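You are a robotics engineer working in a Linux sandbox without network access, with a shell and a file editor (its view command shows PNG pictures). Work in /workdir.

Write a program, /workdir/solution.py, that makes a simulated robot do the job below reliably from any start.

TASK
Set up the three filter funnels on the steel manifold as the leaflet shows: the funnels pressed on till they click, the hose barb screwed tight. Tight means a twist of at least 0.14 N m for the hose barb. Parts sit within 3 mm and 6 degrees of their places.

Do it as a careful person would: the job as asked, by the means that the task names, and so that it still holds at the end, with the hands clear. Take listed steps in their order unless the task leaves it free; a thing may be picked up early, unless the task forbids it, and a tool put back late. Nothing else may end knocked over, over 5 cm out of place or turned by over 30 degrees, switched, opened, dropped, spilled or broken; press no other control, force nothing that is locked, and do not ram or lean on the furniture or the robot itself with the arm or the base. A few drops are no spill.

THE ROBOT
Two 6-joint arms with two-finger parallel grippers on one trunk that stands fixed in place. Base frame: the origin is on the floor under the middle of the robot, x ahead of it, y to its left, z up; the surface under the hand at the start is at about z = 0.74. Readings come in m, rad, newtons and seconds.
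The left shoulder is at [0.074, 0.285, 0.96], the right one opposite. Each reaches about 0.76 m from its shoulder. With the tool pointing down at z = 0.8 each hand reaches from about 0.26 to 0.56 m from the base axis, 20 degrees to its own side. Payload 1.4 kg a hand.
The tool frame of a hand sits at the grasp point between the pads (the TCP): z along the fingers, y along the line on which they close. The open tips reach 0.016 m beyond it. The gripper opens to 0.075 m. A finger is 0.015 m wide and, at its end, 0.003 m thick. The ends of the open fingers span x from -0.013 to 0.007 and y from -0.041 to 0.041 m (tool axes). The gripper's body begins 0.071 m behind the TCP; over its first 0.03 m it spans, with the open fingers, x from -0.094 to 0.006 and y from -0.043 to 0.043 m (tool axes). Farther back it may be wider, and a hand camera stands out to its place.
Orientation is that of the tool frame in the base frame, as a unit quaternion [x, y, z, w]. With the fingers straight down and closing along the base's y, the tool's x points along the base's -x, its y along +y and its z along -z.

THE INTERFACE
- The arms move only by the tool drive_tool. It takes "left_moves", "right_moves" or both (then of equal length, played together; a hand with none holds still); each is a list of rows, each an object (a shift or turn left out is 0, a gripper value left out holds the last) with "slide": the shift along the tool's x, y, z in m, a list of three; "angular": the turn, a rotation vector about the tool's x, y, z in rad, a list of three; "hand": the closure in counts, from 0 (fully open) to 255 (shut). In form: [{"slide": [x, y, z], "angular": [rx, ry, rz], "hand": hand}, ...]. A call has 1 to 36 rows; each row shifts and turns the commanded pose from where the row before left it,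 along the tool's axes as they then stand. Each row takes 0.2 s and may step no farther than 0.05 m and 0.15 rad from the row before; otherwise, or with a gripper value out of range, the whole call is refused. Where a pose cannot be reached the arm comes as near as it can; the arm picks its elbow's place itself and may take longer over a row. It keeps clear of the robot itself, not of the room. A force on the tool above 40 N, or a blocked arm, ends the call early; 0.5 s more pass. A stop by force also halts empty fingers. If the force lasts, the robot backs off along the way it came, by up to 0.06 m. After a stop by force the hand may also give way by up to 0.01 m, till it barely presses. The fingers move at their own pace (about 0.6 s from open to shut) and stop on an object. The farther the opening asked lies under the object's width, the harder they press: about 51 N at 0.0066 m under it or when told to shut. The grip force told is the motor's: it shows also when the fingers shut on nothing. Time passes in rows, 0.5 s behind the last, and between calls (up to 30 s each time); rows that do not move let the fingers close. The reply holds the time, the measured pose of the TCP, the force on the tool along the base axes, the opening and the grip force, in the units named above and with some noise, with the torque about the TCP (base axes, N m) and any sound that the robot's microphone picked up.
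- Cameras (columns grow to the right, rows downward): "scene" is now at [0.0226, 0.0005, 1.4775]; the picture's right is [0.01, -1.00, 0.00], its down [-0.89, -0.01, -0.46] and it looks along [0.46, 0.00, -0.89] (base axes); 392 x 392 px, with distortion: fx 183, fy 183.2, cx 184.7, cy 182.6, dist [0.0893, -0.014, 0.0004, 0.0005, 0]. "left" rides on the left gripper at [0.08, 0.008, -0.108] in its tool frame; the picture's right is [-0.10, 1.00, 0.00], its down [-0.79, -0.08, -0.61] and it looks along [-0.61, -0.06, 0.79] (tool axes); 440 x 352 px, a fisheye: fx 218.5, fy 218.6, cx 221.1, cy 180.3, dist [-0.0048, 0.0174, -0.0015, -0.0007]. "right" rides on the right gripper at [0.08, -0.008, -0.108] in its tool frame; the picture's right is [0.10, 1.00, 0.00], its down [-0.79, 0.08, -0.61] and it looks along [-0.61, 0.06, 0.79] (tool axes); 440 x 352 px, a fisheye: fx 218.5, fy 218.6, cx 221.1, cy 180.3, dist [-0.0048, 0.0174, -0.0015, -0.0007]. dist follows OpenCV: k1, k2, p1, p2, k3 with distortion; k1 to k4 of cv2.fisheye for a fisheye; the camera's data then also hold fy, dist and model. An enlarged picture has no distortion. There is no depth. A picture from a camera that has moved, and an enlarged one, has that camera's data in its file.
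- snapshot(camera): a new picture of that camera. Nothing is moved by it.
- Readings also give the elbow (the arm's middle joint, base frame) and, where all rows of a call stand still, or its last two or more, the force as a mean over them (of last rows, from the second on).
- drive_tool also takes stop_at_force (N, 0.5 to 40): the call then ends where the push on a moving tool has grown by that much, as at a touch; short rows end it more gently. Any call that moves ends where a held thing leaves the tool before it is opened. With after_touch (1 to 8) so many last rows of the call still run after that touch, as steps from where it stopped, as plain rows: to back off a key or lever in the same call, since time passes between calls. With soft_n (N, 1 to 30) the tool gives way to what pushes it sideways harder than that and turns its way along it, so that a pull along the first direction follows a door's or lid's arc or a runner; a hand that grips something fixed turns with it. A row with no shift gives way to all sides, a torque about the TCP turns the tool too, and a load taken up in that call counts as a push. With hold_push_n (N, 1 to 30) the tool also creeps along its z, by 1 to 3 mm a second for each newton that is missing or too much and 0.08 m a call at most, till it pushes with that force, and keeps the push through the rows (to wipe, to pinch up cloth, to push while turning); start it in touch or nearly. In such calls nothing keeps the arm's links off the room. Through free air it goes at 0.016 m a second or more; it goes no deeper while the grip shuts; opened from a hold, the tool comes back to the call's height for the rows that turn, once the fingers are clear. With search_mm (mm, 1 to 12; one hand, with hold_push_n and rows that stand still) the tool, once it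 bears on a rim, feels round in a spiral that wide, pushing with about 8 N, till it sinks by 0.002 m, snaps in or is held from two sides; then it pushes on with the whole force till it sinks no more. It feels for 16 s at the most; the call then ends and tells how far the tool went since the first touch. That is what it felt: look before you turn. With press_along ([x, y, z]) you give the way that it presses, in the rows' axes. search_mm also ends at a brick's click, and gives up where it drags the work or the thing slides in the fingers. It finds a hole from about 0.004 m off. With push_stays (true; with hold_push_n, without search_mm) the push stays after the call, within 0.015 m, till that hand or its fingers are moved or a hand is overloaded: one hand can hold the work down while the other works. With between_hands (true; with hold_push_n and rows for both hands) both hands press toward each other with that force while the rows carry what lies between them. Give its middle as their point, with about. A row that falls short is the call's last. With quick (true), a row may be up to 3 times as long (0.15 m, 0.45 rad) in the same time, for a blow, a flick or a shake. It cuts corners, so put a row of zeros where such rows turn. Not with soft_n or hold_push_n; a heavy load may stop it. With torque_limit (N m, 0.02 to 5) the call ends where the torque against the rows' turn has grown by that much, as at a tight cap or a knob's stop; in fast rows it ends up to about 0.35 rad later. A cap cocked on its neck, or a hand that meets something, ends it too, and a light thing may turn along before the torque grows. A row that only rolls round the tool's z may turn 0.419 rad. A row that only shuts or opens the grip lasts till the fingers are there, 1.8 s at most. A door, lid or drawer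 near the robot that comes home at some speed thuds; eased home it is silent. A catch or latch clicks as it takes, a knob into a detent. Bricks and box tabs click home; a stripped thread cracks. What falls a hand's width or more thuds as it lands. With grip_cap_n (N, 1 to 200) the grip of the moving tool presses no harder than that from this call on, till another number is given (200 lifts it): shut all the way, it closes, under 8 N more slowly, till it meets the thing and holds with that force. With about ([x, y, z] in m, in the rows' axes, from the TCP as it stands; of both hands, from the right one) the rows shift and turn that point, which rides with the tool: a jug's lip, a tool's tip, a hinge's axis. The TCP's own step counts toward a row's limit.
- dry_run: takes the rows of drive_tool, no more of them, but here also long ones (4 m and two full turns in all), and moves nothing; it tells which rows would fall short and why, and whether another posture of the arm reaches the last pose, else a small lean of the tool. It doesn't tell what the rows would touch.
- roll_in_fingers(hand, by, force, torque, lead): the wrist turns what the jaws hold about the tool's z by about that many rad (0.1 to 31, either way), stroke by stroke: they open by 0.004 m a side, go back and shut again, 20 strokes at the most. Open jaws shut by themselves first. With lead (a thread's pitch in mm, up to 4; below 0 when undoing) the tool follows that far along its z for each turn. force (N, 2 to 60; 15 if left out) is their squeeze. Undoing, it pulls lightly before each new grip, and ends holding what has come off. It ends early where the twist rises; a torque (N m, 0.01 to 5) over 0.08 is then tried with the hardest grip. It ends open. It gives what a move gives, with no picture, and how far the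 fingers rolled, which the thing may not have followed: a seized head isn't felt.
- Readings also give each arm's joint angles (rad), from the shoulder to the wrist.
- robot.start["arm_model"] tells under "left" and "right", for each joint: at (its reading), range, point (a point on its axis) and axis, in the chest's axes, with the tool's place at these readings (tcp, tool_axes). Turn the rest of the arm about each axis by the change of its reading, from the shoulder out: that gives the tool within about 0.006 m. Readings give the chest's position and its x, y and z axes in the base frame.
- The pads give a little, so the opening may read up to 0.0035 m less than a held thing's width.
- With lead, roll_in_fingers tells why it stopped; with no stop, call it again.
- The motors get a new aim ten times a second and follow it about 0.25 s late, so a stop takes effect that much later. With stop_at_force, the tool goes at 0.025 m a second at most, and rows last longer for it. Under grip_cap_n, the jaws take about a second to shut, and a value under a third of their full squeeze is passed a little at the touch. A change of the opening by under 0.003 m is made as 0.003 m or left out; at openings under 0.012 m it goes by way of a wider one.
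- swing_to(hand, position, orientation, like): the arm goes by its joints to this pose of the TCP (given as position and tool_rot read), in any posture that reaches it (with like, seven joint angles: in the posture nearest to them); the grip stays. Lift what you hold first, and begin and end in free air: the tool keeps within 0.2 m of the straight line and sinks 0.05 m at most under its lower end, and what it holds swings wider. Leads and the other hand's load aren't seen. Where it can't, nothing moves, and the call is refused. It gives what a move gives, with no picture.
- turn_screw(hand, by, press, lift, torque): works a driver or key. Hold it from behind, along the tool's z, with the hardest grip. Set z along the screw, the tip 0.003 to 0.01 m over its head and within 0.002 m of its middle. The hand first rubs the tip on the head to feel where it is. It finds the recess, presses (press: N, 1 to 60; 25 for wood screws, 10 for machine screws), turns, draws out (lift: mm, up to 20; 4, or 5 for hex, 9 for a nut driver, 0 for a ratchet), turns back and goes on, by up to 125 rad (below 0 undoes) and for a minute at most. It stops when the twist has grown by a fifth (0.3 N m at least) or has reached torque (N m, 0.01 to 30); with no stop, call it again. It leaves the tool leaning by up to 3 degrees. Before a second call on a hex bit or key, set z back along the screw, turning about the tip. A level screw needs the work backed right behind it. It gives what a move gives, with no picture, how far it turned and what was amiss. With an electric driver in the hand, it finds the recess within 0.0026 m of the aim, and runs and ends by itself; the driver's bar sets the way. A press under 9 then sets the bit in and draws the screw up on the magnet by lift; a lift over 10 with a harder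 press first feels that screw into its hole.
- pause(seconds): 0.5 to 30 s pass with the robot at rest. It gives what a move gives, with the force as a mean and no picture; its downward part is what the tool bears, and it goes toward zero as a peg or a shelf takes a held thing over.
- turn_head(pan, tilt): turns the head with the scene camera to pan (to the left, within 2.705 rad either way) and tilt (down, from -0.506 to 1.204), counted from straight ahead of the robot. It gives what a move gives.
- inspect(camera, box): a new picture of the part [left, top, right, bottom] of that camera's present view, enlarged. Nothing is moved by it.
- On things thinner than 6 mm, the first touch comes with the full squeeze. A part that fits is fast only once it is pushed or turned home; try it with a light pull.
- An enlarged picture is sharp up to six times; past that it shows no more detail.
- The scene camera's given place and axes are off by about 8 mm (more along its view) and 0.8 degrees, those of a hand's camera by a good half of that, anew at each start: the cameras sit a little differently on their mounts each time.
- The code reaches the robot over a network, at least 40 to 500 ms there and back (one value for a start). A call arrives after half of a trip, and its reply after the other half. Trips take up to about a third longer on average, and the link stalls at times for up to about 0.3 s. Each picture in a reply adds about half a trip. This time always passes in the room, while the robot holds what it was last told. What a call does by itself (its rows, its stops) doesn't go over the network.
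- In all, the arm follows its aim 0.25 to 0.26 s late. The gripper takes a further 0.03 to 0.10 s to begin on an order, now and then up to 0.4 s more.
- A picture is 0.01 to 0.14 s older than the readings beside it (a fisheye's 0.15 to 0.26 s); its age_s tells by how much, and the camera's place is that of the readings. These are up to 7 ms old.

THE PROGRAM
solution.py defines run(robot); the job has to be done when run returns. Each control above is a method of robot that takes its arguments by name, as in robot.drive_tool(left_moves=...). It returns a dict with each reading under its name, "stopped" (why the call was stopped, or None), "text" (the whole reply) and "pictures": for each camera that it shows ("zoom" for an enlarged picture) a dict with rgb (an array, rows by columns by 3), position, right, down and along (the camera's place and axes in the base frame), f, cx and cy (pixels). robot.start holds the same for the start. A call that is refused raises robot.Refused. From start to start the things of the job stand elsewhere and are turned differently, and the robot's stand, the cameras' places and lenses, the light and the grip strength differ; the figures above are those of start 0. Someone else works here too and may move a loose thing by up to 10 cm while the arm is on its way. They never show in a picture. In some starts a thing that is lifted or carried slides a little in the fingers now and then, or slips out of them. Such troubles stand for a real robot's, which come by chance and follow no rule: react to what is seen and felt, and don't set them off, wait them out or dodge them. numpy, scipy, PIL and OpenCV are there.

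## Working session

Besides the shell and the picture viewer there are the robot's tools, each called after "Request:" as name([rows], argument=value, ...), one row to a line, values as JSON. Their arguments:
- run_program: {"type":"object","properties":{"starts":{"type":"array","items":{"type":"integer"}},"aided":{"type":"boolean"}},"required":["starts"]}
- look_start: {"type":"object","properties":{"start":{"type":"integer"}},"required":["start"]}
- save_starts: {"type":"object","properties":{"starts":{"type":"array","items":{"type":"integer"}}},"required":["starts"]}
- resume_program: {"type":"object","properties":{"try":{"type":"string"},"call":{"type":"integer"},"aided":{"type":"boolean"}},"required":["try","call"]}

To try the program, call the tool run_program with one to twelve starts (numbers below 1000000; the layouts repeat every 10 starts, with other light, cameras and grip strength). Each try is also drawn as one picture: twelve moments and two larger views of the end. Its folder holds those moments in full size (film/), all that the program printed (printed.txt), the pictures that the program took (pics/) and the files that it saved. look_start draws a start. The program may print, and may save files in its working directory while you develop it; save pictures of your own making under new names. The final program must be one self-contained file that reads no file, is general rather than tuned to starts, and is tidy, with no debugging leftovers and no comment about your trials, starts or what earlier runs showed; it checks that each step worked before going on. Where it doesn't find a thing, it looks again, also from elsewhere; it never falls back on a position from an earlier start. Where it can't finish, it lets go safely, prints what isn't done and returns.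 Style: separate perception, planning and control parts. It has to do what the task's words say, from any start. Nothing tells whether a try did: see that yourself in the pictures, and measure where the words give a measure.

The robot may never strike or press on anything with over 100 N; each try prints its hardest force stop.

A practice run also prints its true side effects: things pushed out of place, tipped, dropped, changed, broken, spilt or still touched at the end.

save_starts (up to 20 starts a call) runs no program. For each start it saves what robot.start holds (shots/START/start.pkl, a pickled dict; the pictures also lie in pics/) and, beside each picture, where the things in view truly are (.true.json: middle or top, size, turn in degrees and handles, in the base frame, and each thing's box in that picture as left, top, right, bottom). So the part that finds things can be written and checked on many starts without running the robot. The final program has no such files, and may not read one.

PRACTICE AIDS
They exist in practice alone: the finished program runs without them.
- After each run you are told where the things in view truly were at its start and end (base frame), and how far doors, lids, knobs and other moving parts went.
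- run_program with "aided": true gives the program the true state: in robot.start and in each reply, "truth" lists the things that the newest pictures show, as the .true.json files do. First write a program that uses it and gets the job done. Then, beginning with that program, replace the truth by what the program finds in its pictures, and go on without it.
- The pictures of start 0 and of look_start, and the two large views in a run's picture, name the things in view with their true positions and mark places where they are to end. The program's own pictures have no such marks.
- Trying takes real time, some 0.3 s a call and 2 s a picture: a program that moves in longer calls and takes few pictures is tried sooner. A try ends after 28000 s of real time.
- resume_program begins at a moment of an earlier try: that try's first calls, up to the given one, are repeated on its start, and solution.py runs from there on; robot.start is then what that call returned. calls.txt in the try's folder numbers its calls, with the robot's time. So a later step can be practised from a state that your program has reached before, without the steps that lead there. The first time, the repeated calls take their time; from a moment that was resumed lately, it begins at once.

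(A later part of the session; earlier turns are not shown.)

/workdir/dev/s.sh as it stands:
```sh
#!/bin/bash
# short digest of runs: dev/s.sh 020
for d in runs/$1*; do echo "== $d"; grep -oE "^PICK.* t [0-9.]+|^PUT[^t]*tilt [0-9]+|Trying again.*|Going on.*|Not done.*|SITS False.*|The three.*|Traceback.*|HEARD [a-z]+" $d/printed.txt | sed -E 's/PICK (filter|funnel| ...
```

```bash
cd /workdir && cat src/h_job.py
```

```text
class Skills:
    """The single moves of the job. Each checks its outcome and raises Stuck if that is wrong."""

    GRIP_FORCE, SCREWING_FORCE = 30, 45
    TIGHT = 0.18   # N m beyond the joints' friction, with a reserve over the 0.14 that is asked for

    def __init__(self, robot):
        self.world = world = World(robot.start)
        self.eyes, self.planner = Eyes(robot, world), Planner(world)
        self.hands = {side: Hand(robot, world, side) for side in SIDES}

    def travel(self, hand, pose, opening=None):
        """Takes a hand to a pose in free air, with the other one out of the way. Tells whether its view fits."""
        for other in self.hands.values():
            if other is not hand:
                self.park(other)
        hand.move(self.way_to(hand, hand.tool.joints(pose), opening), opening=opening)
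        return self.eyes.glance(hand.side)

    def way_to(self, hand, posture, opening=None):
        if hand.adrift:
            hand.realign()
        if self.world.board.state == "lost":
            return [posture]
        return self.planner.path(hand.side, hand.arm.within(posture), max(hand.tool.width, opening or 0), hand.part)

    def arrive(self, hand, pose, opening=None):
        self.travel(hand, pose, opening)
        if self.world.manifold.state == "lost":
            raise Stuck("the manifold is no longer where it was")

    def park(self, hand):
        if not hand.parked():
            hand.move(self.way_to(hand, hand.aside), rest=0)

    def calibrate(self, hand):
        """Learns where a hand truly is from views of its fingers and of the board."""
        sign, views, fingers = SIDES[hand.side], 0, False
        for x, y, z, yaw, pitch in ((-0.08, 0.2, 0.2, -25, 10), (-0.02, 0.06, 0.17, -70, -15), (-0.03, 0.12, 0.17, 30, 0)):
            spot = np.minimum(carry(self.world.board.pose, [x, y * sign, z]), [0.44, 1, 1])
            pose = frame(spot) @ spin(2, yaw * sign * DEG) @ spin(1, np.pi + pitch * DEG)
            views += self.travel(hand, pose, FULL_OPENING)
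            if not fingers:
                picture = self.eyes.shoot(hand.side, carry(hand.tool.pose, [0.05 * EY, -0.05 * EY]))
                fingers = self.eyes.track(hand.side, picture, [hand.tool])
        if views < 2 or not fingers:
            raise Stuck(f"the {hand.side} camera doesn't show the board and the fingers")
        hand.calibrated = True

    def pick(self, hand, part, grip):
        """Looks at a loose part from close by, takes it and lifts it."""
        side, planner = hand.side, self.planner
        pose, opening = planner.hold(side, part, part.pose, grip.local, grip.width)
        self.arrive(hand, planner.standoff(side, pose, FULL_OPENING, part), FULL_OPENING)
        expected = part.pose
        if not self.eyes.examine(side, part):
            raise Stuck(f"the {part.kind.name} is no longer where it was")
        if not part.near(expected, 0.015, 15 * DEG):
            raise Stuck(f"the {part.kind.name} lies otherwise than it seemed")
        pose = min(part.pose @ spin(2, np.arange(360) * DEG) @ inv(grip.local), key=lambda T: norm((T - pose)[:3, :3]))
        hand.hover(pose, opening=opening)
        if norm((hand.tool.pose - pose)[:3, 3]) > 5 * MM:
            raise Stuck(f"something is in the way of the fingers at the {part.kind.name}")
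        self.grasp(hand, part, grip, self.GRIP_FORCE)
        self.lift(hand)

    def lift(self, hand):
        hand.move([hand.tool.joints(shifted(hand.tool.pose, 0.035 * UP))], 0.5, rest=0)

    def grasp(self, hand, part, grip, force):
        """Shuts the fingers on a part, which comes to lie midway between them."""
        hand.shut(force)
        if not hand.spans(grip):
            raise Stuck(f"the fingers didn't close on the {part.kind.name}")
        local = inv(hand.tool.pose) @ part.pose
        local = turned(local, swing(local[:3, 2], local[:3, 2] * (1, 0, 1)), np.zeros(3))
        local[1, 3] = 0
        local[:3, :3] = rot(swing(grip.local[:3, 2], local[:3, 2])) @ grip.local[:3, :3]
        part.put(hand.tool.pose @ local, doubt(1.5, 2), hand.tool)
        part.state, hand.part, hand.grip = "held", part, grip

    def release(self, hand, opening, part=None):
        """Lets go of the part between the fingers and backs away from it."""
        if hand.part:
            part.put(part.pose, doubt(1, 1.5))
            part.state, hand.part = "loose", None
        hand.open(opening)
        hand.move([hand.tool.joints(self.planner.standoff(hand.side, hand.tool.pose, opening, part))], 0.4)

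    def put_down(self, hand, stage):
        """Sets the held part down on the board."""
        part = hand.part
        pose, opening = self.planner.hold(hand.side, part, stage, hand.grip.local, hand.grip.width)
        stage = pose @ hand.grip.local
        self.travel(hand, shifted(pose, 0.03 * UP))
        self.eyes.watch(hand.side, part)
        lowest = [carry(T, part.shape.skin)[:, 2].min() for T in (stage, pose @ part.local)]
        hand.settle(shifted(pose, (lowest[0] - lowest[1]) * UP), 0.15)
        self.release(hand, opening, part)

    def insert(self, hand, place):
        """Brings the held part into its seat, as far as it goes without force. Returns the opening for letting go."""
        world, side, part, grip, kind = self.world, hand.side, hand.part, hand.grip, hand.part.kind
        seat = world.seat(kind, place)
        pose, opening = self.planner.hold(side, part, seat, grip.local, grip.width, kind.push)
        if kind is BARB:
            pose = self.planner.stroke(side, part, seat, grip.local)[0]
        turn = inv(seat) @ pose @ grip.local

        def above(height):
            return shifted(world.seat(kind, place) @ turn, height * UP) @ inv(part.local)

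        def watch():
            if not self.eyes.watch(side, part, place):
                raise Stuck(f"the {kind.name} doesn't show in the fingers")
            if self.planner.freedom(side, hand.tool.joints(above(3.5 * MM))[None], grip.width, part)[0] < 0:
                raise Stuck(f"the {kind.name} has slid too far in the fingers")

        self.arrive(hand, above(0.038))
        watch()
        for aside in [np.zeros(3)] * 2 + [2 * MM * heading(yaw * DEG) for yaw in (0, 120, 240)]:
            hand.hover(above(kind.depth + 5 * MM))
            watch()
            hand.settle(shifted(above(kind.depth - 4.5 * MM), aside), 0.1)
            if self.height(part, place) < kind.depth - 2 * MM:
                if kind is not BARB:
                    hand.settle(above(0), 0.1)
                if kind is BARB or self.height(part, place) < 4.5 * MM:
                    return opening
        raise Stuck(f"the {kind.name} doesn't go into its seat")

    def height(self, part, place):
        return (part.pose - self.world.seat(part.kind, place))[2, 3]

    def mount(self, hand, place):
        """Puts the held part in its seat, presses it home, lets go and checks how it sits."""
        world, part, kind = self.world, hand.part, hand.part.kind
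        hand.heard = ""
        opening = self.insert(hand, place)
        try:
            self.press_home(hand, place)
        finally:
            if kind is FUNNEL and hand.clicked():
                hand.part = None
                world.set_seated(part, place)
        if kind is FUNNEL and hand.part:
            raise Stuck("the funnel didn't click")
        self.release(hand, opening, part)
        if kind is not FUNNEL:
            if not (self.eyes.watch(hand.side, part, place) and world.sits(part, place)):
                raise Stuck(f"the {kind.name} doesn't sit right")
            world.set_seated(part, place)

    def press_home(self, hand, place):
        """Presses the held part ever harder until it is down or, if it is a funnel, has clicked; then eases off."""
        part, kind = hand.part, hand.part.kind
        for force in np.arange(3, kind.push + 8, 3.5):
            if hand.clicked() if kind is FUNNEL else self.height(part, place) < 1.5 * MM or force > kind.push:
                break
            hand.press(force)
        for _ in range(int(force / 7)):
            hand.press(0)
        self.world.manifold.loosen(doubt((0.1, 0.1, 0), (0, 0, 0.03)) * force)

    def screw(self, hand, part, grip):
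        """Turns the barb, which stands in its port, stroke by stroke until it is tight."""
        world, side, opening = self.world, hand.side, self.planner.STROKE_OPENING
        seat = world.seat(BARB, PORT)
        first, sweep = self.planner.stroke(side, part, seat, grip.local)
        turn, turns = inv(seat) @ first @ grip.local, -np.linspace(0, sweep, 2 + int(sweep / 0.12))
        gap, idle, hard, drift = self.height(part, PORT), [0.04], 0, np.zeros(3)

        def axis():
            return shifted(world.seat(BARB, PORT) @ turn, gap * UP)

        def arc(local):
            """Tool poses round the barb, bent toward where it drew the hand in the strokes before."""
            return shifted(axis() @ spin(2, turns) @ inv(local), np.linspace(0 * drift, drift, len(turns)))

        if hand.part is None:
            self.arrive(hand, self.planner.standoff(side, axis() @ inv(grip.local), opening, part), opening)
        for turned_by in np.arange(0, 5 * 2 * np.pi, max(sweep, 0.6)):
            if hand.part is None:
                hand.hover(axis() @ inv(grip.local))
                seen, gap = self.eyes.watch(side, part, PORT), self.height(part, PORT)
                if gap > 4 * MM and (not seen or turned_by > 2 * 2 * np.pi):
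                    part.state = "loose"
                    raise Stuck("the thread doesn't take the hose barb")
                self.grasp(hand, part, grip, self.SCREWING_FORCE)
            try:
                aims, home = hand.trace(arc(part.local), 2), gap < MM or turned_by > 3.2 * 2 * np.pi
                for some in np.array_split(aims, len(aims) // 2 if home else 1):
                    if hard < 2:
                        hand.drive(some, 1)
                        hard += home and hand.torque() > np.median(idle) + self.TIGHT
                        idle += [] if home else [hand.torque()]
                hand.press(0)
                drift += 0.6 * (level((part.pose - axis())[:3, 3]) - drift)
            finally:
                part.put(axis(), doubt((0.3, 0.3, 0.7), 0.4), world.manifold)
                part.state, hand.part = "seated", None
                world.manifold.loosen(doubt((0.4, 0.4, 0), (0, 0, 0.1)))
            if hard == 2:
                return self.release(hand, opening, part)
            hand.open(opening)
            hand.drive(hand.trace(arc(grip.local)[::-1]))
        raise Stuck("the hose barb doesn't get tight")


class Job(Skills):
    """Works through the leaflet, and gets over what goes wrong on the way."""

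    PATIENCE = 12   # tries without a new part in its place

    def __init__(self, robot):
        super().__init__(robot)
        self.troubles = (Stuck, robot.Refused, np.linalg.LinAlgError)
        self.tight, self.fumbles = False, 0

    def do(self):
        """Tells whether the job got done."""
        tries, most = 0, 0
        while tries < self.PATIENCE:
            try:
                if self.step():
                    return True
            except self.troubles as trouble:
                print(f"Trying again: {trouble}.")
                self.attempt(self.recover)
            seated = sum(part.state == "seated" for part in self.world.parts)
            tries, most = (0, seated) if seated > most else (tries + 1, most)
        return False

    def attempt(self, action, *args):
        try:
            action(*args)
        except self.troubles as trouble:
            print(f"Going on, though {trouble}.")

    def step(self):
        """Does the next thing that is due. Tells whether all is done."""
        world, planner = self.world, self.planner
        if "lost" in (world.board.state, world.manifold.state):
            self.survey()
        for hand in self.hands.values():
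            if not hand.calibrated:
                self.calibrate(hand)
        task = planner.next_task()
        if task:
            self.advance(*task)
        elif not self.tight:
            barb = world.stack(PORT)[0]
            _, side, grip, _ = planner.route([barb], world.seat(BARB, PORT))
            self.screw(self.hands[side], barb, grip)
            self.tight = True
        else:
            self.audit()
            return True
        return False

    def advance(self, kind, place):
        """Takes a part of this kind to a place, or a stage on the way there."""
        world, planner = self.world, self.planner
        hand, stage = next((hand for hand in self.hands.values() if hand.part), None), None
        if hand is None:
            self.search(kind)
            early = planner.early_fetch() if kind is BASE else None
            if early:
                early.fetched = True
                part, side, grip, stage = planner.route([early], world.seat(early.kind, np.median(early.kind.places)), False)
            else:
                parts, seat = [part for part in world.loose() if part.kind is kind], world.seat(kind, place)
                parts = [part for part in parts if norm(part.pose[:3, 3] - seat[:3, 3]) < 0.04] or parts
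                part, side, grip, stage = planner.route(parts, seat)
            hand, self.fumbles = self.hands[side], 0
            self.pick(hand, part, grip)
        elif self.fumbles > 1 or hand.part.kind is not kind:
            stage = planner.refuge(hand.side, hand.part, hand.grip.width)
        if stage is not None:
            self.put_down(hand, stage)
        elif kind is BARB:
            self.tight = False
            self.insert(hand, place)
            hand.press(3)
            self.screw(hand, hand.part, hand.grip)
            self.tight = True
        else:
            self.mount(hand, place)

    def survey(self):
        for hand in self.hands.values():
            self.park(hand)
        self.eyes.survey()
        if "lost" in (self.world.board.state, self.world.manifold.state):
            raise Stuck("the manifold wasn't found")

    def search(self, kind):
        """Looks for the lost parts of a kind with the head camera, and then with those on the hands."""
        world = self.world

        def missing():
            return any(part.kind is kind for part in world.lost())

        if missing():
            self.survey()
        for spot in sum(world.haunts(), []):
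            view = missing() and self.planner.viewpoint(spot)
            if view:
                self.arrive(self.hands[view[0]], view[1], FULL_OPENING)
                world.find_parts(view[0], [(self.eyes.shoot(view[0]), spot)], 0.125)
        if missing():
            raise Stuck(f"a {kind.name} wasn't found")

    def recover(self):
        """Gets the hands clear after a trouble, and notes a part that has left the fingers."""
        self.fumbles += 1
        for hand in [hand for hand in self.hands.values() if not hand.parked()]:
            self.planner.snags[hand.side].append(hand.tool.q)
            if hand.part:
                hand.drive([], 2)
                if hand.spans(hand.grip):
                    self.lift(hand)
                    continue
                hand.part.put(hand.part.pose, doubt(1, 1))
                hand.part.state, hand.part = "lost", None
            self.release(hand, min(max(hand.tool.width + 0.008, 0.03), FULL_OPENING))

    def audit(self):
        """Looks at the top of each stack once more: with the head camera and, in doubt, from close by."""
        world = self.world
        for place in CUPS:
            lid = world.stack(place)[-1]
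            for hand in self.hands.values():
                self.park(hand)
            sits = self.eyes.watch("scene", lid, place) and world.sits(lid, place)
            view = not sits and self.planner.viewpoint(lid.middle)
            if view:
                world.set_seated(lid, place)
                self.arrive(self.hands[view[0]], view[1], FULL_OPENING)
                sits = self.eyes.watch(view[0], lid, place) and world.sits(lid, place)
            if not sits:
                lid.state = "loose"
                raise Stuck("a lid has come off its funnel")

    def finish(self):
        """Puts down what is still held, takes the hands away and tells what isn't done."""
        for hand in self.hands.values():
            for _ in range(3):
                if hand.part:
                    self.attempt(self.put_down, hand, self.planner.refuge(hand.side, hand.part, hand.grip.width))
            self.attempt(self.park, hand)
        for kind in STEPS:
            count = sum(part.kind is kind and part.state != "seated" for part in self.world.parts)
            if count:
                print(f"Not done: {count} of {len(kind.places)} x {kind.name} not in place.")
        if not self.tight:
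            print("Not done: the hose barb isn't screwed tight.")


def run(robot):
    job = Job(robot)
    if job.do():
        print("The three funnels are set up and the hose barb is tight.")
    job.finish()
```

Request:
run_program(starts=[3,8,9,0])

```text
start 3: the program ran to its end; ended at 1056 s after 441 calls; force stops 0; side effects: none; picture: runs/028_start3/film.png
truly, at the start (base frame, m): filter base middle [0.525, -0.216, 0.769], turned 91.0 degrees; filter support middle [0.3, -0.101, 0.757], turned -142.0 degrees; funnel lid middle [0.492, 0.275, 0.76], turned -90.0 degrees; filter base middle [0.419, -0.225, 0.769], turned 16.0 degrees; filter support middle [0.376, -0.046, 0.757], turned -4.0 degrees; funnel lid middle [0.399, 0.275, 0.76], turned -90.0 degrees; filter base middle [0.326, -0.232, 0.769], turned 175.0 degrees; filter support middle [0.342, 0.21, 0.757], turned 179.0 degrees; funnel lid middle [0.295, 0.301, 0.76], turned -166.0 degrees; filter funnel middle [0.542, -0.394, 0.767], turned -168.0 degrees; filter funnel middle [0.466, -0.343, 0.776], turned 6.0 degrees; filter funnel middle [0.314, -0.317, 0.776], turned -175.0 degrees; hose barb middle [0.504, 0.366, 0.761], turned 134.0 degrees; blue work board middle [0.427, 0.03, 0.75], turned -90.0 degrees; steel manifold middle [0.477, 0.03, 0.778], turned -90.0 degrees
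truly, at the end (base frame, m): filter base middle [0.476, 0.045, 0.811], turned 114.0 degrees; funnel lid middle [0.476, -0.055, 0.901], turned -128.0 degrees; filter base middle [0.477, 0.145, 0.811], turned 50.0 degrees; funnel lid middle [0.476, 0.045, 0.901], turned -105.0 degrees; filter base middle [0.477, -0.055, 0.811], turned 158.0 degrees; funnel lid middle [0.477, 0.145, 0.901], turned -129.0 degrees; filter funnel middle [0.477, 0.145, 0.86], turned 169.0 degrees; filter funnel middle [0.476, 0.045, 0.86], turned 179.0 degrees; filter funnel middle [0.477, -0.055, 0.86], turned -103.0 degrees; hose barb middle [0.476, -0.127, 0.816], turned -94.0 degrees
-0.1] [ 0.0 -0.3] h 0.3 
    shut  45 F [-0.0 -0.1  0.1] w24.8 [-1  0  4 -6  0  1] M -0.00 M 0.16 M 0.35 M 0.23 
    press off [2.1 0.6 0.3] tilt [-0.9 -0.3] 0 F [-1.1 -0.9 -0.0] w24.5 [ -2  -2  -1 -11  -1   2]  <snap 17> 
   pic 123 scene | all q0.91 s5 |  lid q0.95 s0 t1.00 h -0.6 
    SITS True [-0.4  0.3 -0.6] [-0.2  0.0] 
   pic 124 scene | all q0.92 s4 |  lid q0.94 s0 t1.00 h -0.4 
    SITS True [-0.6  0.1 -0.4] [-0.2  0.0] 
   pic 125 scene | all q0.91 s2 |  lid q0.93 s0 t1.00 h -0.0 
    SITS True [-0.4  0.3 -0.0] [ 0.0 -0.1] The three funnels are set up and the hose barb is tight.

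                                                                                                                                                                                                                                                                                                                                                                                                                                                                                                                                                                                                                                                                                                                                                                                                                                                                                                                                                                                                                                                                                                                                                                                                                                                                                                                                                                                                                                                                                                                                                                                                                                                                                                                                                                                                                                                                                                                                                                            .

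start 8: the program ran to its end; ended at 1396 s after 570 calls; force stops 0; side effects: none; picture: runs/028_start8/film.png
truly, at the start (base frame, m): filter base middle [0.556, -0.309, 0.769], turned -21.0 degrees; filter support middle [0.341, 0.099, 0.758], turned 2.0 degrees; funnel lid middle [0.511, 0.179, 0.76], turned -127.0 degrees; filter base middle [0.299, -0.447, 0.769], turned 25.0 degrees; filter support middle [0.379, -0.134, 0.757], turned 97.0 degrees; funnel lid middle [0.25, 0.019, 0.758], turned -73.0 degrees; filter base middle [0.358, -0.236, 0.769], turned -4.0 degrees; filter support middle [0.416, -0.353, 0.757], turned 66.0 degrees; funnel lid middle [0.301, 0.288, 0.76], turned 180.0 degrees; filter funnel middle [0.562, -0.382, 0.776], turned 14.0 degrees; filter funnel middle [0.429, -0.502, 0.768], turned -161.0 degrees; filter funnel middle [0.272, -0.304, 0.775], turned 78.0 degrees; hose barb middle [0.431, 0.223, 0.761], turned -158.0 degrees; blue work board middle [0.427, -0.07, 0.75], turned -90.0 degrees; steel manifold middle [0.477, -0.07, 0.778], turned -90.0 degrees
truly, at the end (base frame, m): filter base middle [0.475, -0.155, 0.811], turned 177.0 degrees; funnel lid middle [0.475, -0.155, 0.901], turned -178.0 degrees; filter base middle [0.476, -0.055, 0.811], turned 112.0 degrees; funnel lid middle [0.478, 0.045, 0.901], turned -177.0 degrees; filter base middle [0.477, 0.045, 0.811], turned 53.0 degrees; funnel lid middle [0.476, -0.054, 0.901], turned -165.0 degrees; filter funnel middle [0.476, -0.055, 0.86], turned 54.0 degrees; filter funnel middle [0.475, -0.155, 0.86], turned -96.0 degrees; filter funnel middle [0.477, 0.045, 0.86], turned 142.0 degrees; hose barb middle [0.474, -0.227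, 0.816], turned -94.0 degrees
 0.27 M 0.25 
    press off [ 1.4 -0.0  0.3] tilt [-0.6  0.4] 0 F [ 0.2 -0.4 -1.8] w24.5 [ 1 -2 -3 -9  3  3]  <snap 26> 
   pic 158 scene | all q0.91 s7 |  lid q0.85 s1 t1.00 h -0.5 
    SITS True [-0.8  0.4 -0.5] [-0.1  0.3] 
   pic 159 scene | all q0.90 s5 |  lid q0.81 s0 t1.00 |  lid q0.83 s0 t1.00 [ 0.3  0.2 -0.1] [ 0.6 -1.6] h -0.8 
    SITS True [-0.6 -0.0 -0.8] [-0.4  0.0] 
   pic 160 scene | all q0.88 s2 |  lid q0.79 s0 t1.00 |  lid q0.82 s0 t1.00 [ 0.1 -0.1  0.2] [ 0.3 -1.1] h -0.2 
    SITS True [-0.1  0.0 -0.2] [-0.2  0.1] The three funnels are set up and the hose barb is tight.

                                                                                                                                                                                                                                                                                                                                                                                                                                                                                                                                                                                                                                                                                                                                                                                                                                                                                                                                                                                                                                                                                                                                                                                                                                                                                                                                                                                                                                                                                                                                                                                                                                                                                                                                                                                                                                           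                                                                                                                                 .

start 9: the program ran to its end; ended at 1029 s after 507 calls; force stops 0; side effects: none; picture: runs/028_start9/film.png
truly, at the start (base frame, m): filter base middle [0.582, -0.227, 0.769], turned 179.0 degrees; filter support middle [0.319, 0.309, 0.757], turned -144.0 degrees; funnel lid middle [0.558, 0.176, 0.76], turned 47.0 degrees; filter base middle [0.399, -0.313, 0.769], turned -90.0 degrees; filter support middle [0.296, -0.054, 0.758], turned -108.0 degrees; funnel lid middle [0.377, 0.069, 0.76], turned -94.0 degrees; filter base middle [0.306, -0.313, 0.769], turned -90.0 degrees; filter support middle [0.284, -0.426, 0.757], turned 60.0 degrees; funnel lid middle [0.366, 0.185, 0.76], turned 35.0 degrees; filter funnel middle [0.448, -0.394, 0.776], turned 95.0 degrees; filter funnel middle [0.434, -0.497, 0.768], turned 159.0 degrees; filter funnel middle [0.309, -0.226, 0.776], turned -69.0 degrees; hose barb middle [0.378, 0.292, 0.761], turned -80.0 degrees; blue work board middle [0.427, -0.07, 0.75], turned -90.0 degrees; steel manifold middle [0.477, -0.07, 0.778], turned -90.0 degrees
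truly, at the end (base frame, m): filter base middle [0.476, -0.156, 0.811], turned 173.0 degrees; funnel lid middle [0.476, 0.045, 0.901], turned 24.0 degrees; filter base middle [0.476, 0.045, 0.811], turned 1.0 degrees; funnel lid middle [0.477, -0.155, 0.901], turned -132.0 degrees; filter base middle [0.477, -0.055, 0.811], turned -114.0 degrees; funnel lid middle [0.478, -0.055, 0.901], turned -10.0 degrees; filter funnel middle [0.477, -0.055, 0.86], turned -125.0 degrees; filter funnel middle [0.476, -0.156, 0.86], turned -74.0 degrees; filter funnel middle [0.476, 0.045, 0.86], turned 167.0 degrees; hose barb middle [0.477, -0.227, 0.816], turned -125.0 degrees
s0 t1.00 | barb q0.69 s0 t1.00 h 0.6 
    shut  45 F [ 0.1 -0.2  0.8] w24.6 [-2  3 -2  7  0 -7] M -0.16 M 0.27 M 0.29 
    press off [1.3 0.4 0.3] tilt [-0.8 -0.0] 0 F [-0.5 -0.0 -0.8] w24.3 [-1 -2 -3 -7 -3  0]  <snap 25> 
   pic 142 scene | all q0.91 s5 |  lid q0.93 s0 t1.00 h -0.8 
    SITS True [-0.3  0.2 -0.8] [ 0.1 -0.5] 
   pic 143 scene | all q0.92 s5 |  lid q0.93 s0 t1.00 h -0.5 
    SITS True [ 0.5  0.3 -0.5] [-0.2  0.1] 
   pic 144 scene | all q0.92 s1 |  lid q0.93 s0 t1.00 h -0.4 
    SITS True [-0.7 -0.3 -0.4] [-0.0  0.0] The three funnels are set up and the hose barb is tight.

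                                                                                                                                                                                                                                                                                                                                                                                                                                                                                                                                                                                                                                                                                                                                                                                                                                                                                                                                                                                                                                                                                                                                                                                                                                                                                                                                                                                                                                                                                                                                                                                                                                                                                                                                                                                                                                                                                                                                                                            .

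start 0: the program ran to its end; ended at 986 s after 414 calls; force stops 0; side effects: none; picture: runs/028_start0/film.png
truly, at the start (base frame, m): filter base middle [0.492, -0.213, 0.769], turned -90.0 degrees; filter support middle [0.253, 0.174, 0.75], turned -9.0 degrees; funnel lid middle [0.541, 0.265, 0.76], turned 136.0 degrees; filter base middle [0.368, -0.216, 0.769], turned 66.0 degrees; filter support middle [0.325, -0.066, 0.757], turned -177.0 degrees; funnel lid middle [0.285, 0.355, 0.76], turned 65.0 degrees; filter base middle [0.264, -0.25, 0.769], turned 64.0 degrees; filter support middle [0.37, 0.18, 0.757], turned 91.0 degrees; funnel lid middle [0.381, 0.274, 0.76], turned 131.0 degrees; filter funnel middle [0.415, -0.376, 0.768], turned 171.0 degrees; filter funnel middle [0.504, -0.411, 0.768], turned -106.0 degrees; filter funnel middle [0.284, -0.365, 0.773], turned -85.0 degrees; hose barb middle [0.465, 0.462, 0.753], turned -106.0 degrees; blue work board middle [0.427, 0.03, 0.75], turned -90.0 degrees; steel manifold middle [0.477, 0.03, 0.778], turned -90.0 degrees
truly, at the end (base frame, m): filter base middle [0.477, 0.044, 0.811], turned -66.0 degrees; funnel lid middle [0.477, 0.044, 0.901], turned 107.0 degrees; filter base middle [0.477, 0.145, 0.811], turned 111.0 degrees; funnel lid middle [0.477, 0.144, 0.901], turned -25.0 degrees; filter base middle [0.476, -0.055, 0.811], turned 4.0 degrees; funnel lid middle [0.476, -0.054, 0.901], turned 108.0 degrees; filter funnel middle [0.476, -0.055, 0.86], turned -71.0 degrees; filter funnel middle [0.477, 0.145, 0.86], turned 167.0 degrees; filter funnel middle [0.477, 0.044, 0.86], turned 160.0 degrees; hose barb middle [0.476, -0.128, 0.816], turned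 116.0 degrees
 t1.00 | barb q0.83 s0 t1.00 h 0.2 
    shut  45 F [ 0.2 -0.2  0.6] w24.7 [ 0  2 -1  0 -1 -1] M 0.09 M 0.26 M 0.33 
    press off [ 1.4 -1.0  0.4] tilt [-0.8 -0.6] 0 F [-0.2 -0.5  0.5] w24.7 [ 2 -3 -2 -4 -4  2]  <snap 18> 
   pic 116 scene | all q0.92 s7 |  lid q0.93 s0 t1.00 h -0.6 
    SITS True [-0.3  0.6 -0.6] [-0.3 -0.1] 
   pic 117 scene | all q0.92 s4 |  lid q0.91 s0 t1.00 h -0.3 
    SITS True [-0.4  0.1 -0.3] [-0.2 -0.1] 
   pic 118 scene | all q0.91 s2 |  lid q0.92 s0 t1.00 h -0.5 
    SITS True [-0.7 -0.1 -0.5] [-0.2  0.0] The three funnels are set up and the hose barb is tight.

                                                                                                                                                                                                                                                                                                                                                                                                                                                                                                                                                                                                                                                                                                                                                                                                                                                                                                                                                                                                                                                                                                                                                                                                                                                                                                                                                                                                                                                                                                                                                                                                                                                                                                                                                                                                                                                           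                                                                                                                 .
```

```bash
cd /workdir && bash dev/s.sh 028 3500; ls runs/028_start0
```

```text
== runs/028_start0
 base left 40 | t 49.8 | base right 30 | t 94.8 | base right 15 | t 134.0 | support right 20 | t 178.2 | support left 20 | t 215.9 !!: the fingers didn't close on the filter support. | support right 35 | t 238.4 !!: the filter support is no longer where it was. | support left 20 | t 264.0 | support left 10 | t 300.7 | funnel right 60 | t 344.5 snap | funnel right 66 | t 408.8 snap | funnel right -54 | t 469.7 snap | lid left 45 | t 526.7 | lid left 25 | t 569.1 | lid left 20 | t 603.4 | barb left -54 | t 638.2 PUT | tilt 90 | barb right 60 | t 691.7 The three funnels are set up and the hose barb is tight. 

== runs/028_start3
 base right 40 | t 45.5 | base right 30 | t 94.1 | base right 15 | t 132.3 | support left 15 | t 165.2 | support right 15 | t 207.6 | support left 25 | t 244.4 | funnel right 72 | t 291.2 snap | funnel right 78 | t 386.4 snap | funnel right -102 | t 451.4 PUT | tilt 91 | funnel right 54 | t 507.5 snap | lid left 40 | t 560.1 | lid left 30 | t 604.1 | lid left 20 | t 646.5 | barb left -48 | t 677.5 PUT | tilt 90 | barb right 60 | t 732.9 !!: the hose barb doesn't go into its seat. The three funnels are set up and the hose barb is tight. 

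== runs/028_start8
 funnel right 72 | t 48.8 PUT | tilt 91 | base right 30 | t 97.3 !!: the filter base is no longer where it was. | base right 30 | t 112.9 | base right 15 | t 147.3 | base right -5 | t 183.4 | support left 25 | t 217.6 | support right 20 | t 266.8 | support right 10 | t 306.3 | funnel right 60 | t 345.5 snap | funnel right -48 | t 406.4 !!: stopped in row 3 (right hand): the held thing left the tool | funnel right 84 | t 462.0 snap | funnel right -54 | t 551.1 !!: stopped in row 12 (right hand): the held thing left the tool | funnel right 84 | t 611.9 snap | lid left 45 | t 669.4 | lid left 35 | t 727.1 | lid right 55 | t 769.2 | barb left 120 | t 819.1 PUT | tilt 90 | barb right 60 | t 877.2 !!: the hose barb doesn't go into its seat. !!: the hose barb doesn't go into its seat. PUT | tilt 90 | barb right 60 | t 1017.1 The three funnels are set up and the hose barb is tight. 

== runs/028_start9
 base right 30 | t 42.5 !!: the filter base is no longer where it was. | base right 25 | t 54.7 | base right 15 | t 90.7 !!: stopped in row 3 (right hand): the held thing left the tool | base right 15 | t 115.1 | base right 40 | t 149.3 | support left 20 | t 178.9 | support right 10 | t 217.8 | support left 30 | t 255.8 | funnel right 60 | t 292.2 snap | funnel right 60 | t 348.1 snap | funnel right -54 | t 401.2 snap | lid right 20 | t 453.1 | lid right 30 | t 486.0 | lid left 30 | t 515.9 | barb left 84 | t 555.3 PUT | tilt 90 | barb right 60 | t 604.6 !!: the hose barb doesn't show in the fingers. !!: the hose barb doesn't go into its seat. PUT | tilt 90 | barb right 60 | t 693.0 !!: the hose barb doesn't show in the fingers. The three funnels are set up and the hose barb is tight. 

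calls.txt
film
film.png
log.pkl
pics
printed.txt
snaps.pkl
solution.py
```

View /workdir/runs/028_start8/film.png

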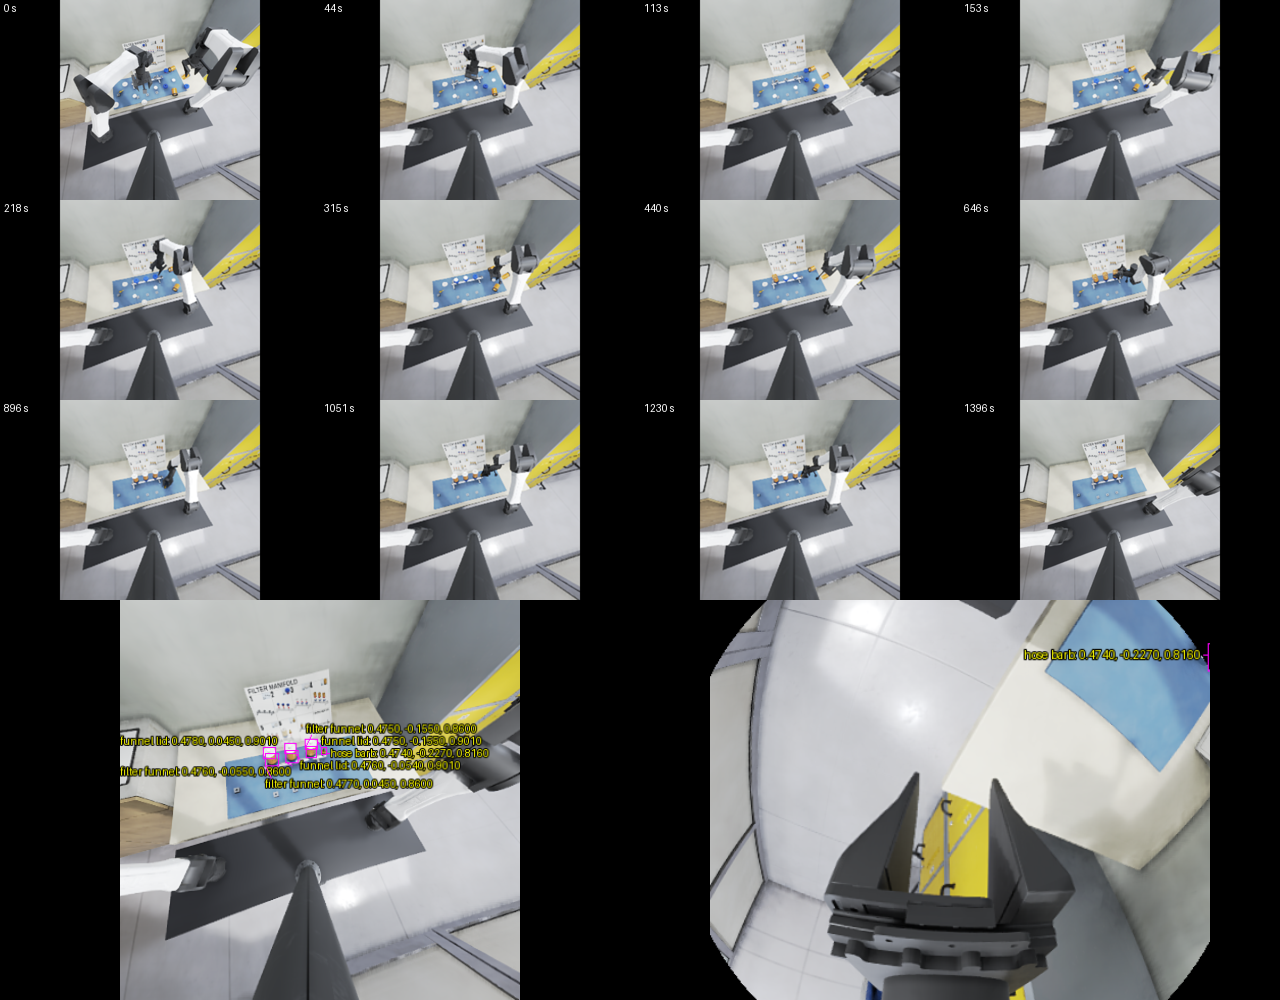

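```bash
cd /workdir && awk '/PICK hose barb right/{p=1} p' runs/028_start3/printed.txt | cut -c1-260 | head -90
```

```text
PICK hose barb right pitch 60 [ 370.8 -199.9  763.0] t 732.9 
   pic 98 right | all q0.84 s9 | all q0.85 s0 | all q0.84 s1 
   pic 99 right 
      confirm 99 hose barb True q0.76 s0 t0.95 [ 371.3 -201.2  762.9] tilt 90 
    settle  err [0.5 1.2 0.8] F [ 0.4 -0.2 -0.1] w43.2 [ 1  4 -4  5 -1  4] 
    shut  30 F [-0.3  0.1  0.4] w24.8 [ 0  1 -3  7 -2  0] 
INSERT -0.17200000000000001 
   pic 100 right | all q0.81 s1 | all q0.74 s0 | all q0.73 s0 | all q0.80 s0 
   pic 101 right | all q0.71 s3 | all q0.71 s2 | barb q0.64 s0 t1.00 | barb q0.64 s0 t1.00 h 37.4 
    settle off [ 0.3  0.0 15.7] tilt [-0.6 -0.2] err [ 0.1 -0.0  0.7] F [ 0.1  0.5 -1.4] w24.8 [  1   5 -14  15  -4  -1] 
   pic 102 right | all q0.66 s4 | all q0.73 s9 | barb q0.69 s0 t1.00 | barb q0.69 s0 t1.00 h 15.0 
    settle off [ 3.5  0.5 10.3] tilt [-0.6 -0.6] err [3.3 0.3 4.7] F [-0.4 -0.2  0.4] w24.8 [ 1 -1 11 -6  4  4] 
    settle off [-0.8 -0.4 15.1] tilt [0.0 0.2] err [-0.8 -0.3  0.1] F [ 0.7 -0.3 -0.9] w24.8 [ -3   2 -10   9 -10  -6] 
   pic 103 right | all q0.75 s7 | all q0.75 s6 | barb q0.71 s0 t1.00 | barb q0.71 s0 t1.00 h 14.4 
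    settle off [ 2.4  1.1 10.3] tilt [-0.1 -0.4] err [2.4 0.9 4.7] F [-1.3  0.2 -0.4] w24.8 [  2  -3  14 -11   3   4] 
    settle off [ 0.9  0.1 15.8] tilt [-0.0 -0.1] err [0.8 0.1 0.8] F [ 0.4 -0.5 -0.8] w24.8 [ 1 -4  1  2 -5 -2] 
   pic 104 right | all q0.72 s5 | all q0.73 s5 | barb q0.67 s0 t1.00 | barb q0.68 s0 t1.00 h 15.6 
    settle off [ 5.3  0.9 10.4] tilt [-0.2 -0.3] err [3.1 0.7 4.9] F [-1.0 -0.1  0.3] w24.8 [ 1 -2 14 -8  1 -7] 
    settle off [ 0.3  0.5 15.4] tilt [ 0.2 -0.2] err [0.4 0.4 0.4] F [ 1.8 -0.1 -1.1] w24.8 [ -1 -10   9 -10  -3   8] 
   pic 105 right | all q0.72 s8 | all q0.71 s6 | barb q0.69 s0 t1.00 | barb q0.68 s0 t1.00 h 14.8 
    settle off [ 2.1  2.3 10.0] tilt [-0.6 -0.6] err [2.8 0.3 4.4] F [-0.3  0.3  1.0] w24.8 [ 2  0  8 -5  4  5] 
    settle off [ 0.6  0.5 13.7] tilt [0.0 0.0] err [ 0.6  0.5 -1.3] F [-0.9 -0.2  0.3] w24.8 [ 0 -5 -4 12 -7 -7] 
   pic 106 right | all q0.72 s6 | all q0.73 s4 | barb q0.67 s0 t1.00 | barb q0.67 s0 t1.00 h 13.7 
    settle off [1.5 1.5 9.9] tilt [-0.4 -0.4] err [2.4 3.1 4.4] F [ 1.8 -0.4  2.2] w24.8 [-2  3  3  8  4 -8] Trying again: the hose barb doesn't go into its seat.
 <snap 15>  <snap 16> 
INSERT -0.17200000000000001 
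   pic 107 right | all q0.80 s4 | all q0.75 s0 | all q0.75 s0 | all q0.82 s0 
   pic 108 right | all q0.71 s3 | all q0.71 s2 | barb q0.64 s0 t1.00 | barb q0.65 s0 t1.00 [ 1.1 -0.1  0.3] [-0.1 -0.5] h 32.3 
    settle off [-0.5 -0.5 12.3] tilt [0.1 0.1] err [-0.5 -0.5 -2.7] F [-0.1 -0.4  0.0] w24.8 [ 1 -8 -6  5 -7  1] 
    settle off [-0.0 -0.0 16.0] tilt [-0.2  0.0] err [-0.1 -0.0  1.0] F [-0.2 -0.5  0.2] w24.8 [-1  0 -4  1 -7  1] 
   pic 109 right | all q0.70 s7 | all q0.71 s4 | barb q0.72 s0 t1.00 | barb q0.71 s0 t1.00 h 15.7 
    settle off [ 0.2 -0.6  5.1] tilt [0.2 0.2] err [ 0.2 -0.5 -0.4] F [ 0.3 -1.3  0.1] w24.8 [ -1  -2  -5   7 -10 -12] 
    press off [ 0.4 -1.2  4.6] tilt [0.2 0.3] 3 F [-0.5 -0.2  1.8] w24.8 [ 2 13  5  2 27 -2] M 0.05 
    press off [-0.1 -0.6  4.5] tilt [ 0.2 -0.5] 0 F [-0.9 -1.3 -0.7] w24.8 [ 3 -3 -2 -9  4  1] 
    settle  err [-0.8  0.7  0.1] F [-2.2  0.4  0.0] w41.8 [-1  1 -3  2  4 -3] 
   pic 110 right | all q0.73 s8 | all q0.75 s4 | barb q0.69 s1 t1.00 | barb q0.71 s0 t1.00 h 4.7 
    shut  45 F [-0.1 -0.1  0.1] w24.8 [ 0  3 -3  5  1 -1] M 0.05 
    press off [-0.1 -1.5  4.2] tilt [0.2 0.1] 0 F [ 1.0  0.1 -0.4] w24.8 [ 1 -3 -2 -8 -1  1] 
    settle  err [0.1 1.0 0.8] F [-0.6 -0.5  0.0] w41.8 [-2  1  1  0  2 -3] 
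   pic 111 right | all q0.75 s7 | all q0.75 s7 | barb q0.73 s1 t1.00 | barb q0.72 s0 t1.00 [-1.3 -0.1 -0.2] [ 0.0 -0.5] h 4.2 
    shut  45 F [-1.1  0.5  0.2] w24.8 [ 0  0  3 -4  2  2] M -0.01 
    press off [ 0.1 -1.0  3.5] tilt [0.1 0.0] 0 F [-1.5 -1.0  0.6] w24.8 [ -2  -2   0 -14  -4  -2] 
    settle  err [ 1.7 -0.4  1.8] F [-0.3  1.3 -0.3] w41.8 [  1  -1  12 -12  -2   1] 
    settle  err [-0.4 -2.1 -1.5] F [0.9 0.0 0.8] w41.8 [ 4 -2 -1 -3 -3  5] 
    settle  err [ 0.4 -0.6 -0.5] F [ 0.3 -0.9  0.9] w41.8 [  0   3 -10  14   3  -4] 
   pic 112 right | all q0.76 s6 | all q0.76 s6 | barb q0.72 s1 t1.00 | barb q0.73 s0 t1.00 [-1.3 -0.2 -0.2] [ 0.0 -0.7] h 3.9 
    shut  45 F [-0.1 -0.1  0.2] w24.5 [ 1  2 -2  4  1  2] M -0.01 
    press off [ 0.3 -0.8  3.7] tilt [0.3 0.3] 0 F [-1.8 -1.0  0.4] w24.5 [  1  -2   1 -15  -1   1] 
    settle  err [2.4 1.3 1.8] F [-0.8 -0.7  0.5] w41.5 [-3 -1 11 -2  0 -2] 
    settle  err [-0.7  0.2 -1.1] F [-0.8  0.0 -0.9] w41.5 [ 0 -4  2 -3  1 -2] 
   pic 113 right | all q0.76 s7 | all q0.76 s6 | barb q0.71 s1 t1.00 | barb q0.74 s0 t1.00 h 3.6 
    shut  45 F [-0.3 -0.1 -0.3] w24.8 [ 0 -2  0  5 -1 -3] M 0.00 
    press off [ 0.0 -1.0  2.9] tilt [-0.0 -0.2] 0 F [ 1.0  0.2 -0.7] w24.8 [  3  -3  -2 -11   2   0] 
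    settle  err [-0.0  0.4  1.5] F [0.4 1.1 0.3] w41.8 [ -1   0   6 -11   0   6] 
   pic 114 right | all q0.76 s7 | all q0.76 s7 | barb q0.73 s1 t1.00 | barb q0.74 s0 t1.00 [-1.4 -0.1 -0.1] [-0.1 -0.3] h 3.1 
    shut  45 F [-0.8  0.4  0.2] w24.8 [-2 -1  6 -7  1  2] M 0.04 
    press off [-0.9 -1.1  2.6] tilt [-0.3 -0.1] 0 F [ 1.5 -0.3 -0.7] w24.8 [  1  -1  -2 -11   1   1] 
    settle  err [0.7 0.1 0.5] F [-0.2  0.0 -0.5] w41.8 [-1  1  2  1 -3 -4] 
   pic 115 right | all q0.78 s7 | all q0.79 s6 | barb q0.73 s1 t1.00 | barb q0.75 s0 t1.00 [-1.1 -0.0 -0.1] [ 0.1 -0.5] h 2.7 
    shut  45 F [ 0.9 -0.5  0.6] w24.8 [ 0  1 -3  6 -1 -3] M 0.09 
    press off [-1.2 -0.5  1.7] tilt [-0.2  0.0] 0 F [0.5 0.1 0.1] w24.8 [ 1 -3 -4 -4  2  1] 
    settle  err [-0.6  0.5 -0.8] F [-0.9 -0.2  0.4] w41.8 [ -1   2  -9  14   2 -11] 
   pic 116 right | all q0.78 s6 | all q0.78 s5 | barb q0.75 s1 t1.00 | barb q0.76 s0 t1.00 h 2.5 
    shut  45 F [-0.2 -0.3  0.1] w24.8 [-1 -3  4 -3  1  0] M 0.01 
    press off [-0.8 -1.5  1.5] tilt [ 0.2 -0.1] 0 F [-0.9 -0.3  0.2] w24.8 [ 2 -4 -3 -7  0  1] 
    settle  err [ 0.2 -0.3  0.7] F [-1.2  0.4  1.0] w41.8 [ 1 -1  4 -7  2  5] 
   pic 117 right | all q0.77 s6 | all q0.77 s6 | barb q0.74 s1 t1.00 | barb q0.75 s0 t1.00 [-1.1  0.0 -0.1] [ 0.0 -0.5] h 2.1 
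    shut  45 F [ 0.1 -0.2  0.0] w24.8 [ 1 -2  4 -7  2  6] M 0.00 
    press off [-0.9 -1.2  1.3] tilt [0.1 0.0] 0 F [-1.7 -0.8  1.1] w24.8 [  2  -3   0 -14   0   0] 
    settle  err [ 1.5 -0.1  0.2] F [ 1.2  0.4 -0.6] w41.8 [ 0  0  3  3 -3 -4] 
   pic 118 right | all q0.78 s6 | all q0.77 s5 | barb q0.75 s1 t1.00 | barb q0.74 s0 t1.00 [-1.1 -0.1 -0.1] [-0.0 -0.4] h 1.7 
    shut  45 F [-0.7 -0.2 -0.0] w24.8 [ -1  -3   6 -10  -1   1] M 0.02 
    press off [-0.6 -1.4  1.4] tilt [ 0.1 -0.2] 0 F [-0.9 -0.5 -0.2] w24.8 [ 3 -3 -3 -8  2  0] 
    settle  err [-1.0 -0.1 -1.0] F [-1.1  0.8 -0.1] w41.8 [-1 -2  0 -4 -2  1] 
   pic 119 right | all q0.77 s5 | all q0.77 s4 | barb q0.75 s1 t1.00 | barb q0.75 s0 t1.00 [-1.0  0.0 -0.2] [ 0.1 -0.6] h 1.4 
    shut  45 F [ 0.2 -0.2 -0.3] w24.8 [ 0 -4  4 -1  0  4] M 0.00 
    press off [-0.7 -1.6  0.5] tilt [-0.0 -0.0] 0 F [-0.4 -0.3 -0.1] w24.8 [ 2 -3 -3 -7  2  1] 
    settle  err [ 0.6  0.6 -1.1] F [-0.4 -0.4  0.2] w41.8 [ 0 -5  3  3  3 -3] 
   pic 120 right | all q0.78 s5 | all q0.78 s5 | barb q0.75 s1 t1.00 | barb q0.76 s0 t1.00 h 1.1 
    shut  45 F [ 0.6 -0.4  0.4] w24.5 [ 0 -2  0  4  1 -5] M 0.07 
    press off [-0.7 -0.9  0.4] tilt [-0.1 -0.1] 0 F [-0.8 -0.5  0.3] w24.5 [ 0 -2 -3 -8 -2  0] 
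    settle  err [-0.5  0.1 -0.2] F [-1.4  0.0  0.4] w41.5 [-1  0  0 -3 -1  3] 
   pic 121 right | all q0.76 s4 | all q0.76 s4 | barb q0.72 s1 t1.00 | barb q0.72 s0 t1.00 h 0.8 
    shut  45 F [0.1 0.1 0.0] w24.8 [ 0  3 -4  9 -1 -4] M 0.02 M 0.02 M 0.04 M 0.02 M 0.03 M 0.04 M 0.10 
    press off [-0.9 -1.0 -0.2] tilt [-0.1  0.1] 0 F [ 0.8 -0.2 -0.1] w24.8 [ 2 -3 -3 -7  2  1] 
    settle  err [-0.2 -0.4  1.0] F [-1.1  0.6  0.3] w41.8 [ 0  3  1 -5 -2  2] 
   pic 122 right | all q0.77 s5 | all q0.77 s4 | barb q0.73 s1 t1.00 | barb q0.73 s0 t1.00 [-1.2 -0.0 -0.1] [ 0.0 -0.3] h 0.3 
    shut  45 F [-0.0 -0.1  0.1] w24.8 [-1  0  4 -6  0  1] M -0.00 M 0.16 M 0.35 M 0.23 
    press off [2.1 0.6 0.3] tilt [-0.9 -0.3] 0 F [-1.1 -0.9 -0.0] w24.5 [ -2  -2  -1 -11  -1   2]  <snap 17> 
   pic 123 scene | all q0.91 s5 |  lid q0.95 s0 t1.00 h -0.6 
```

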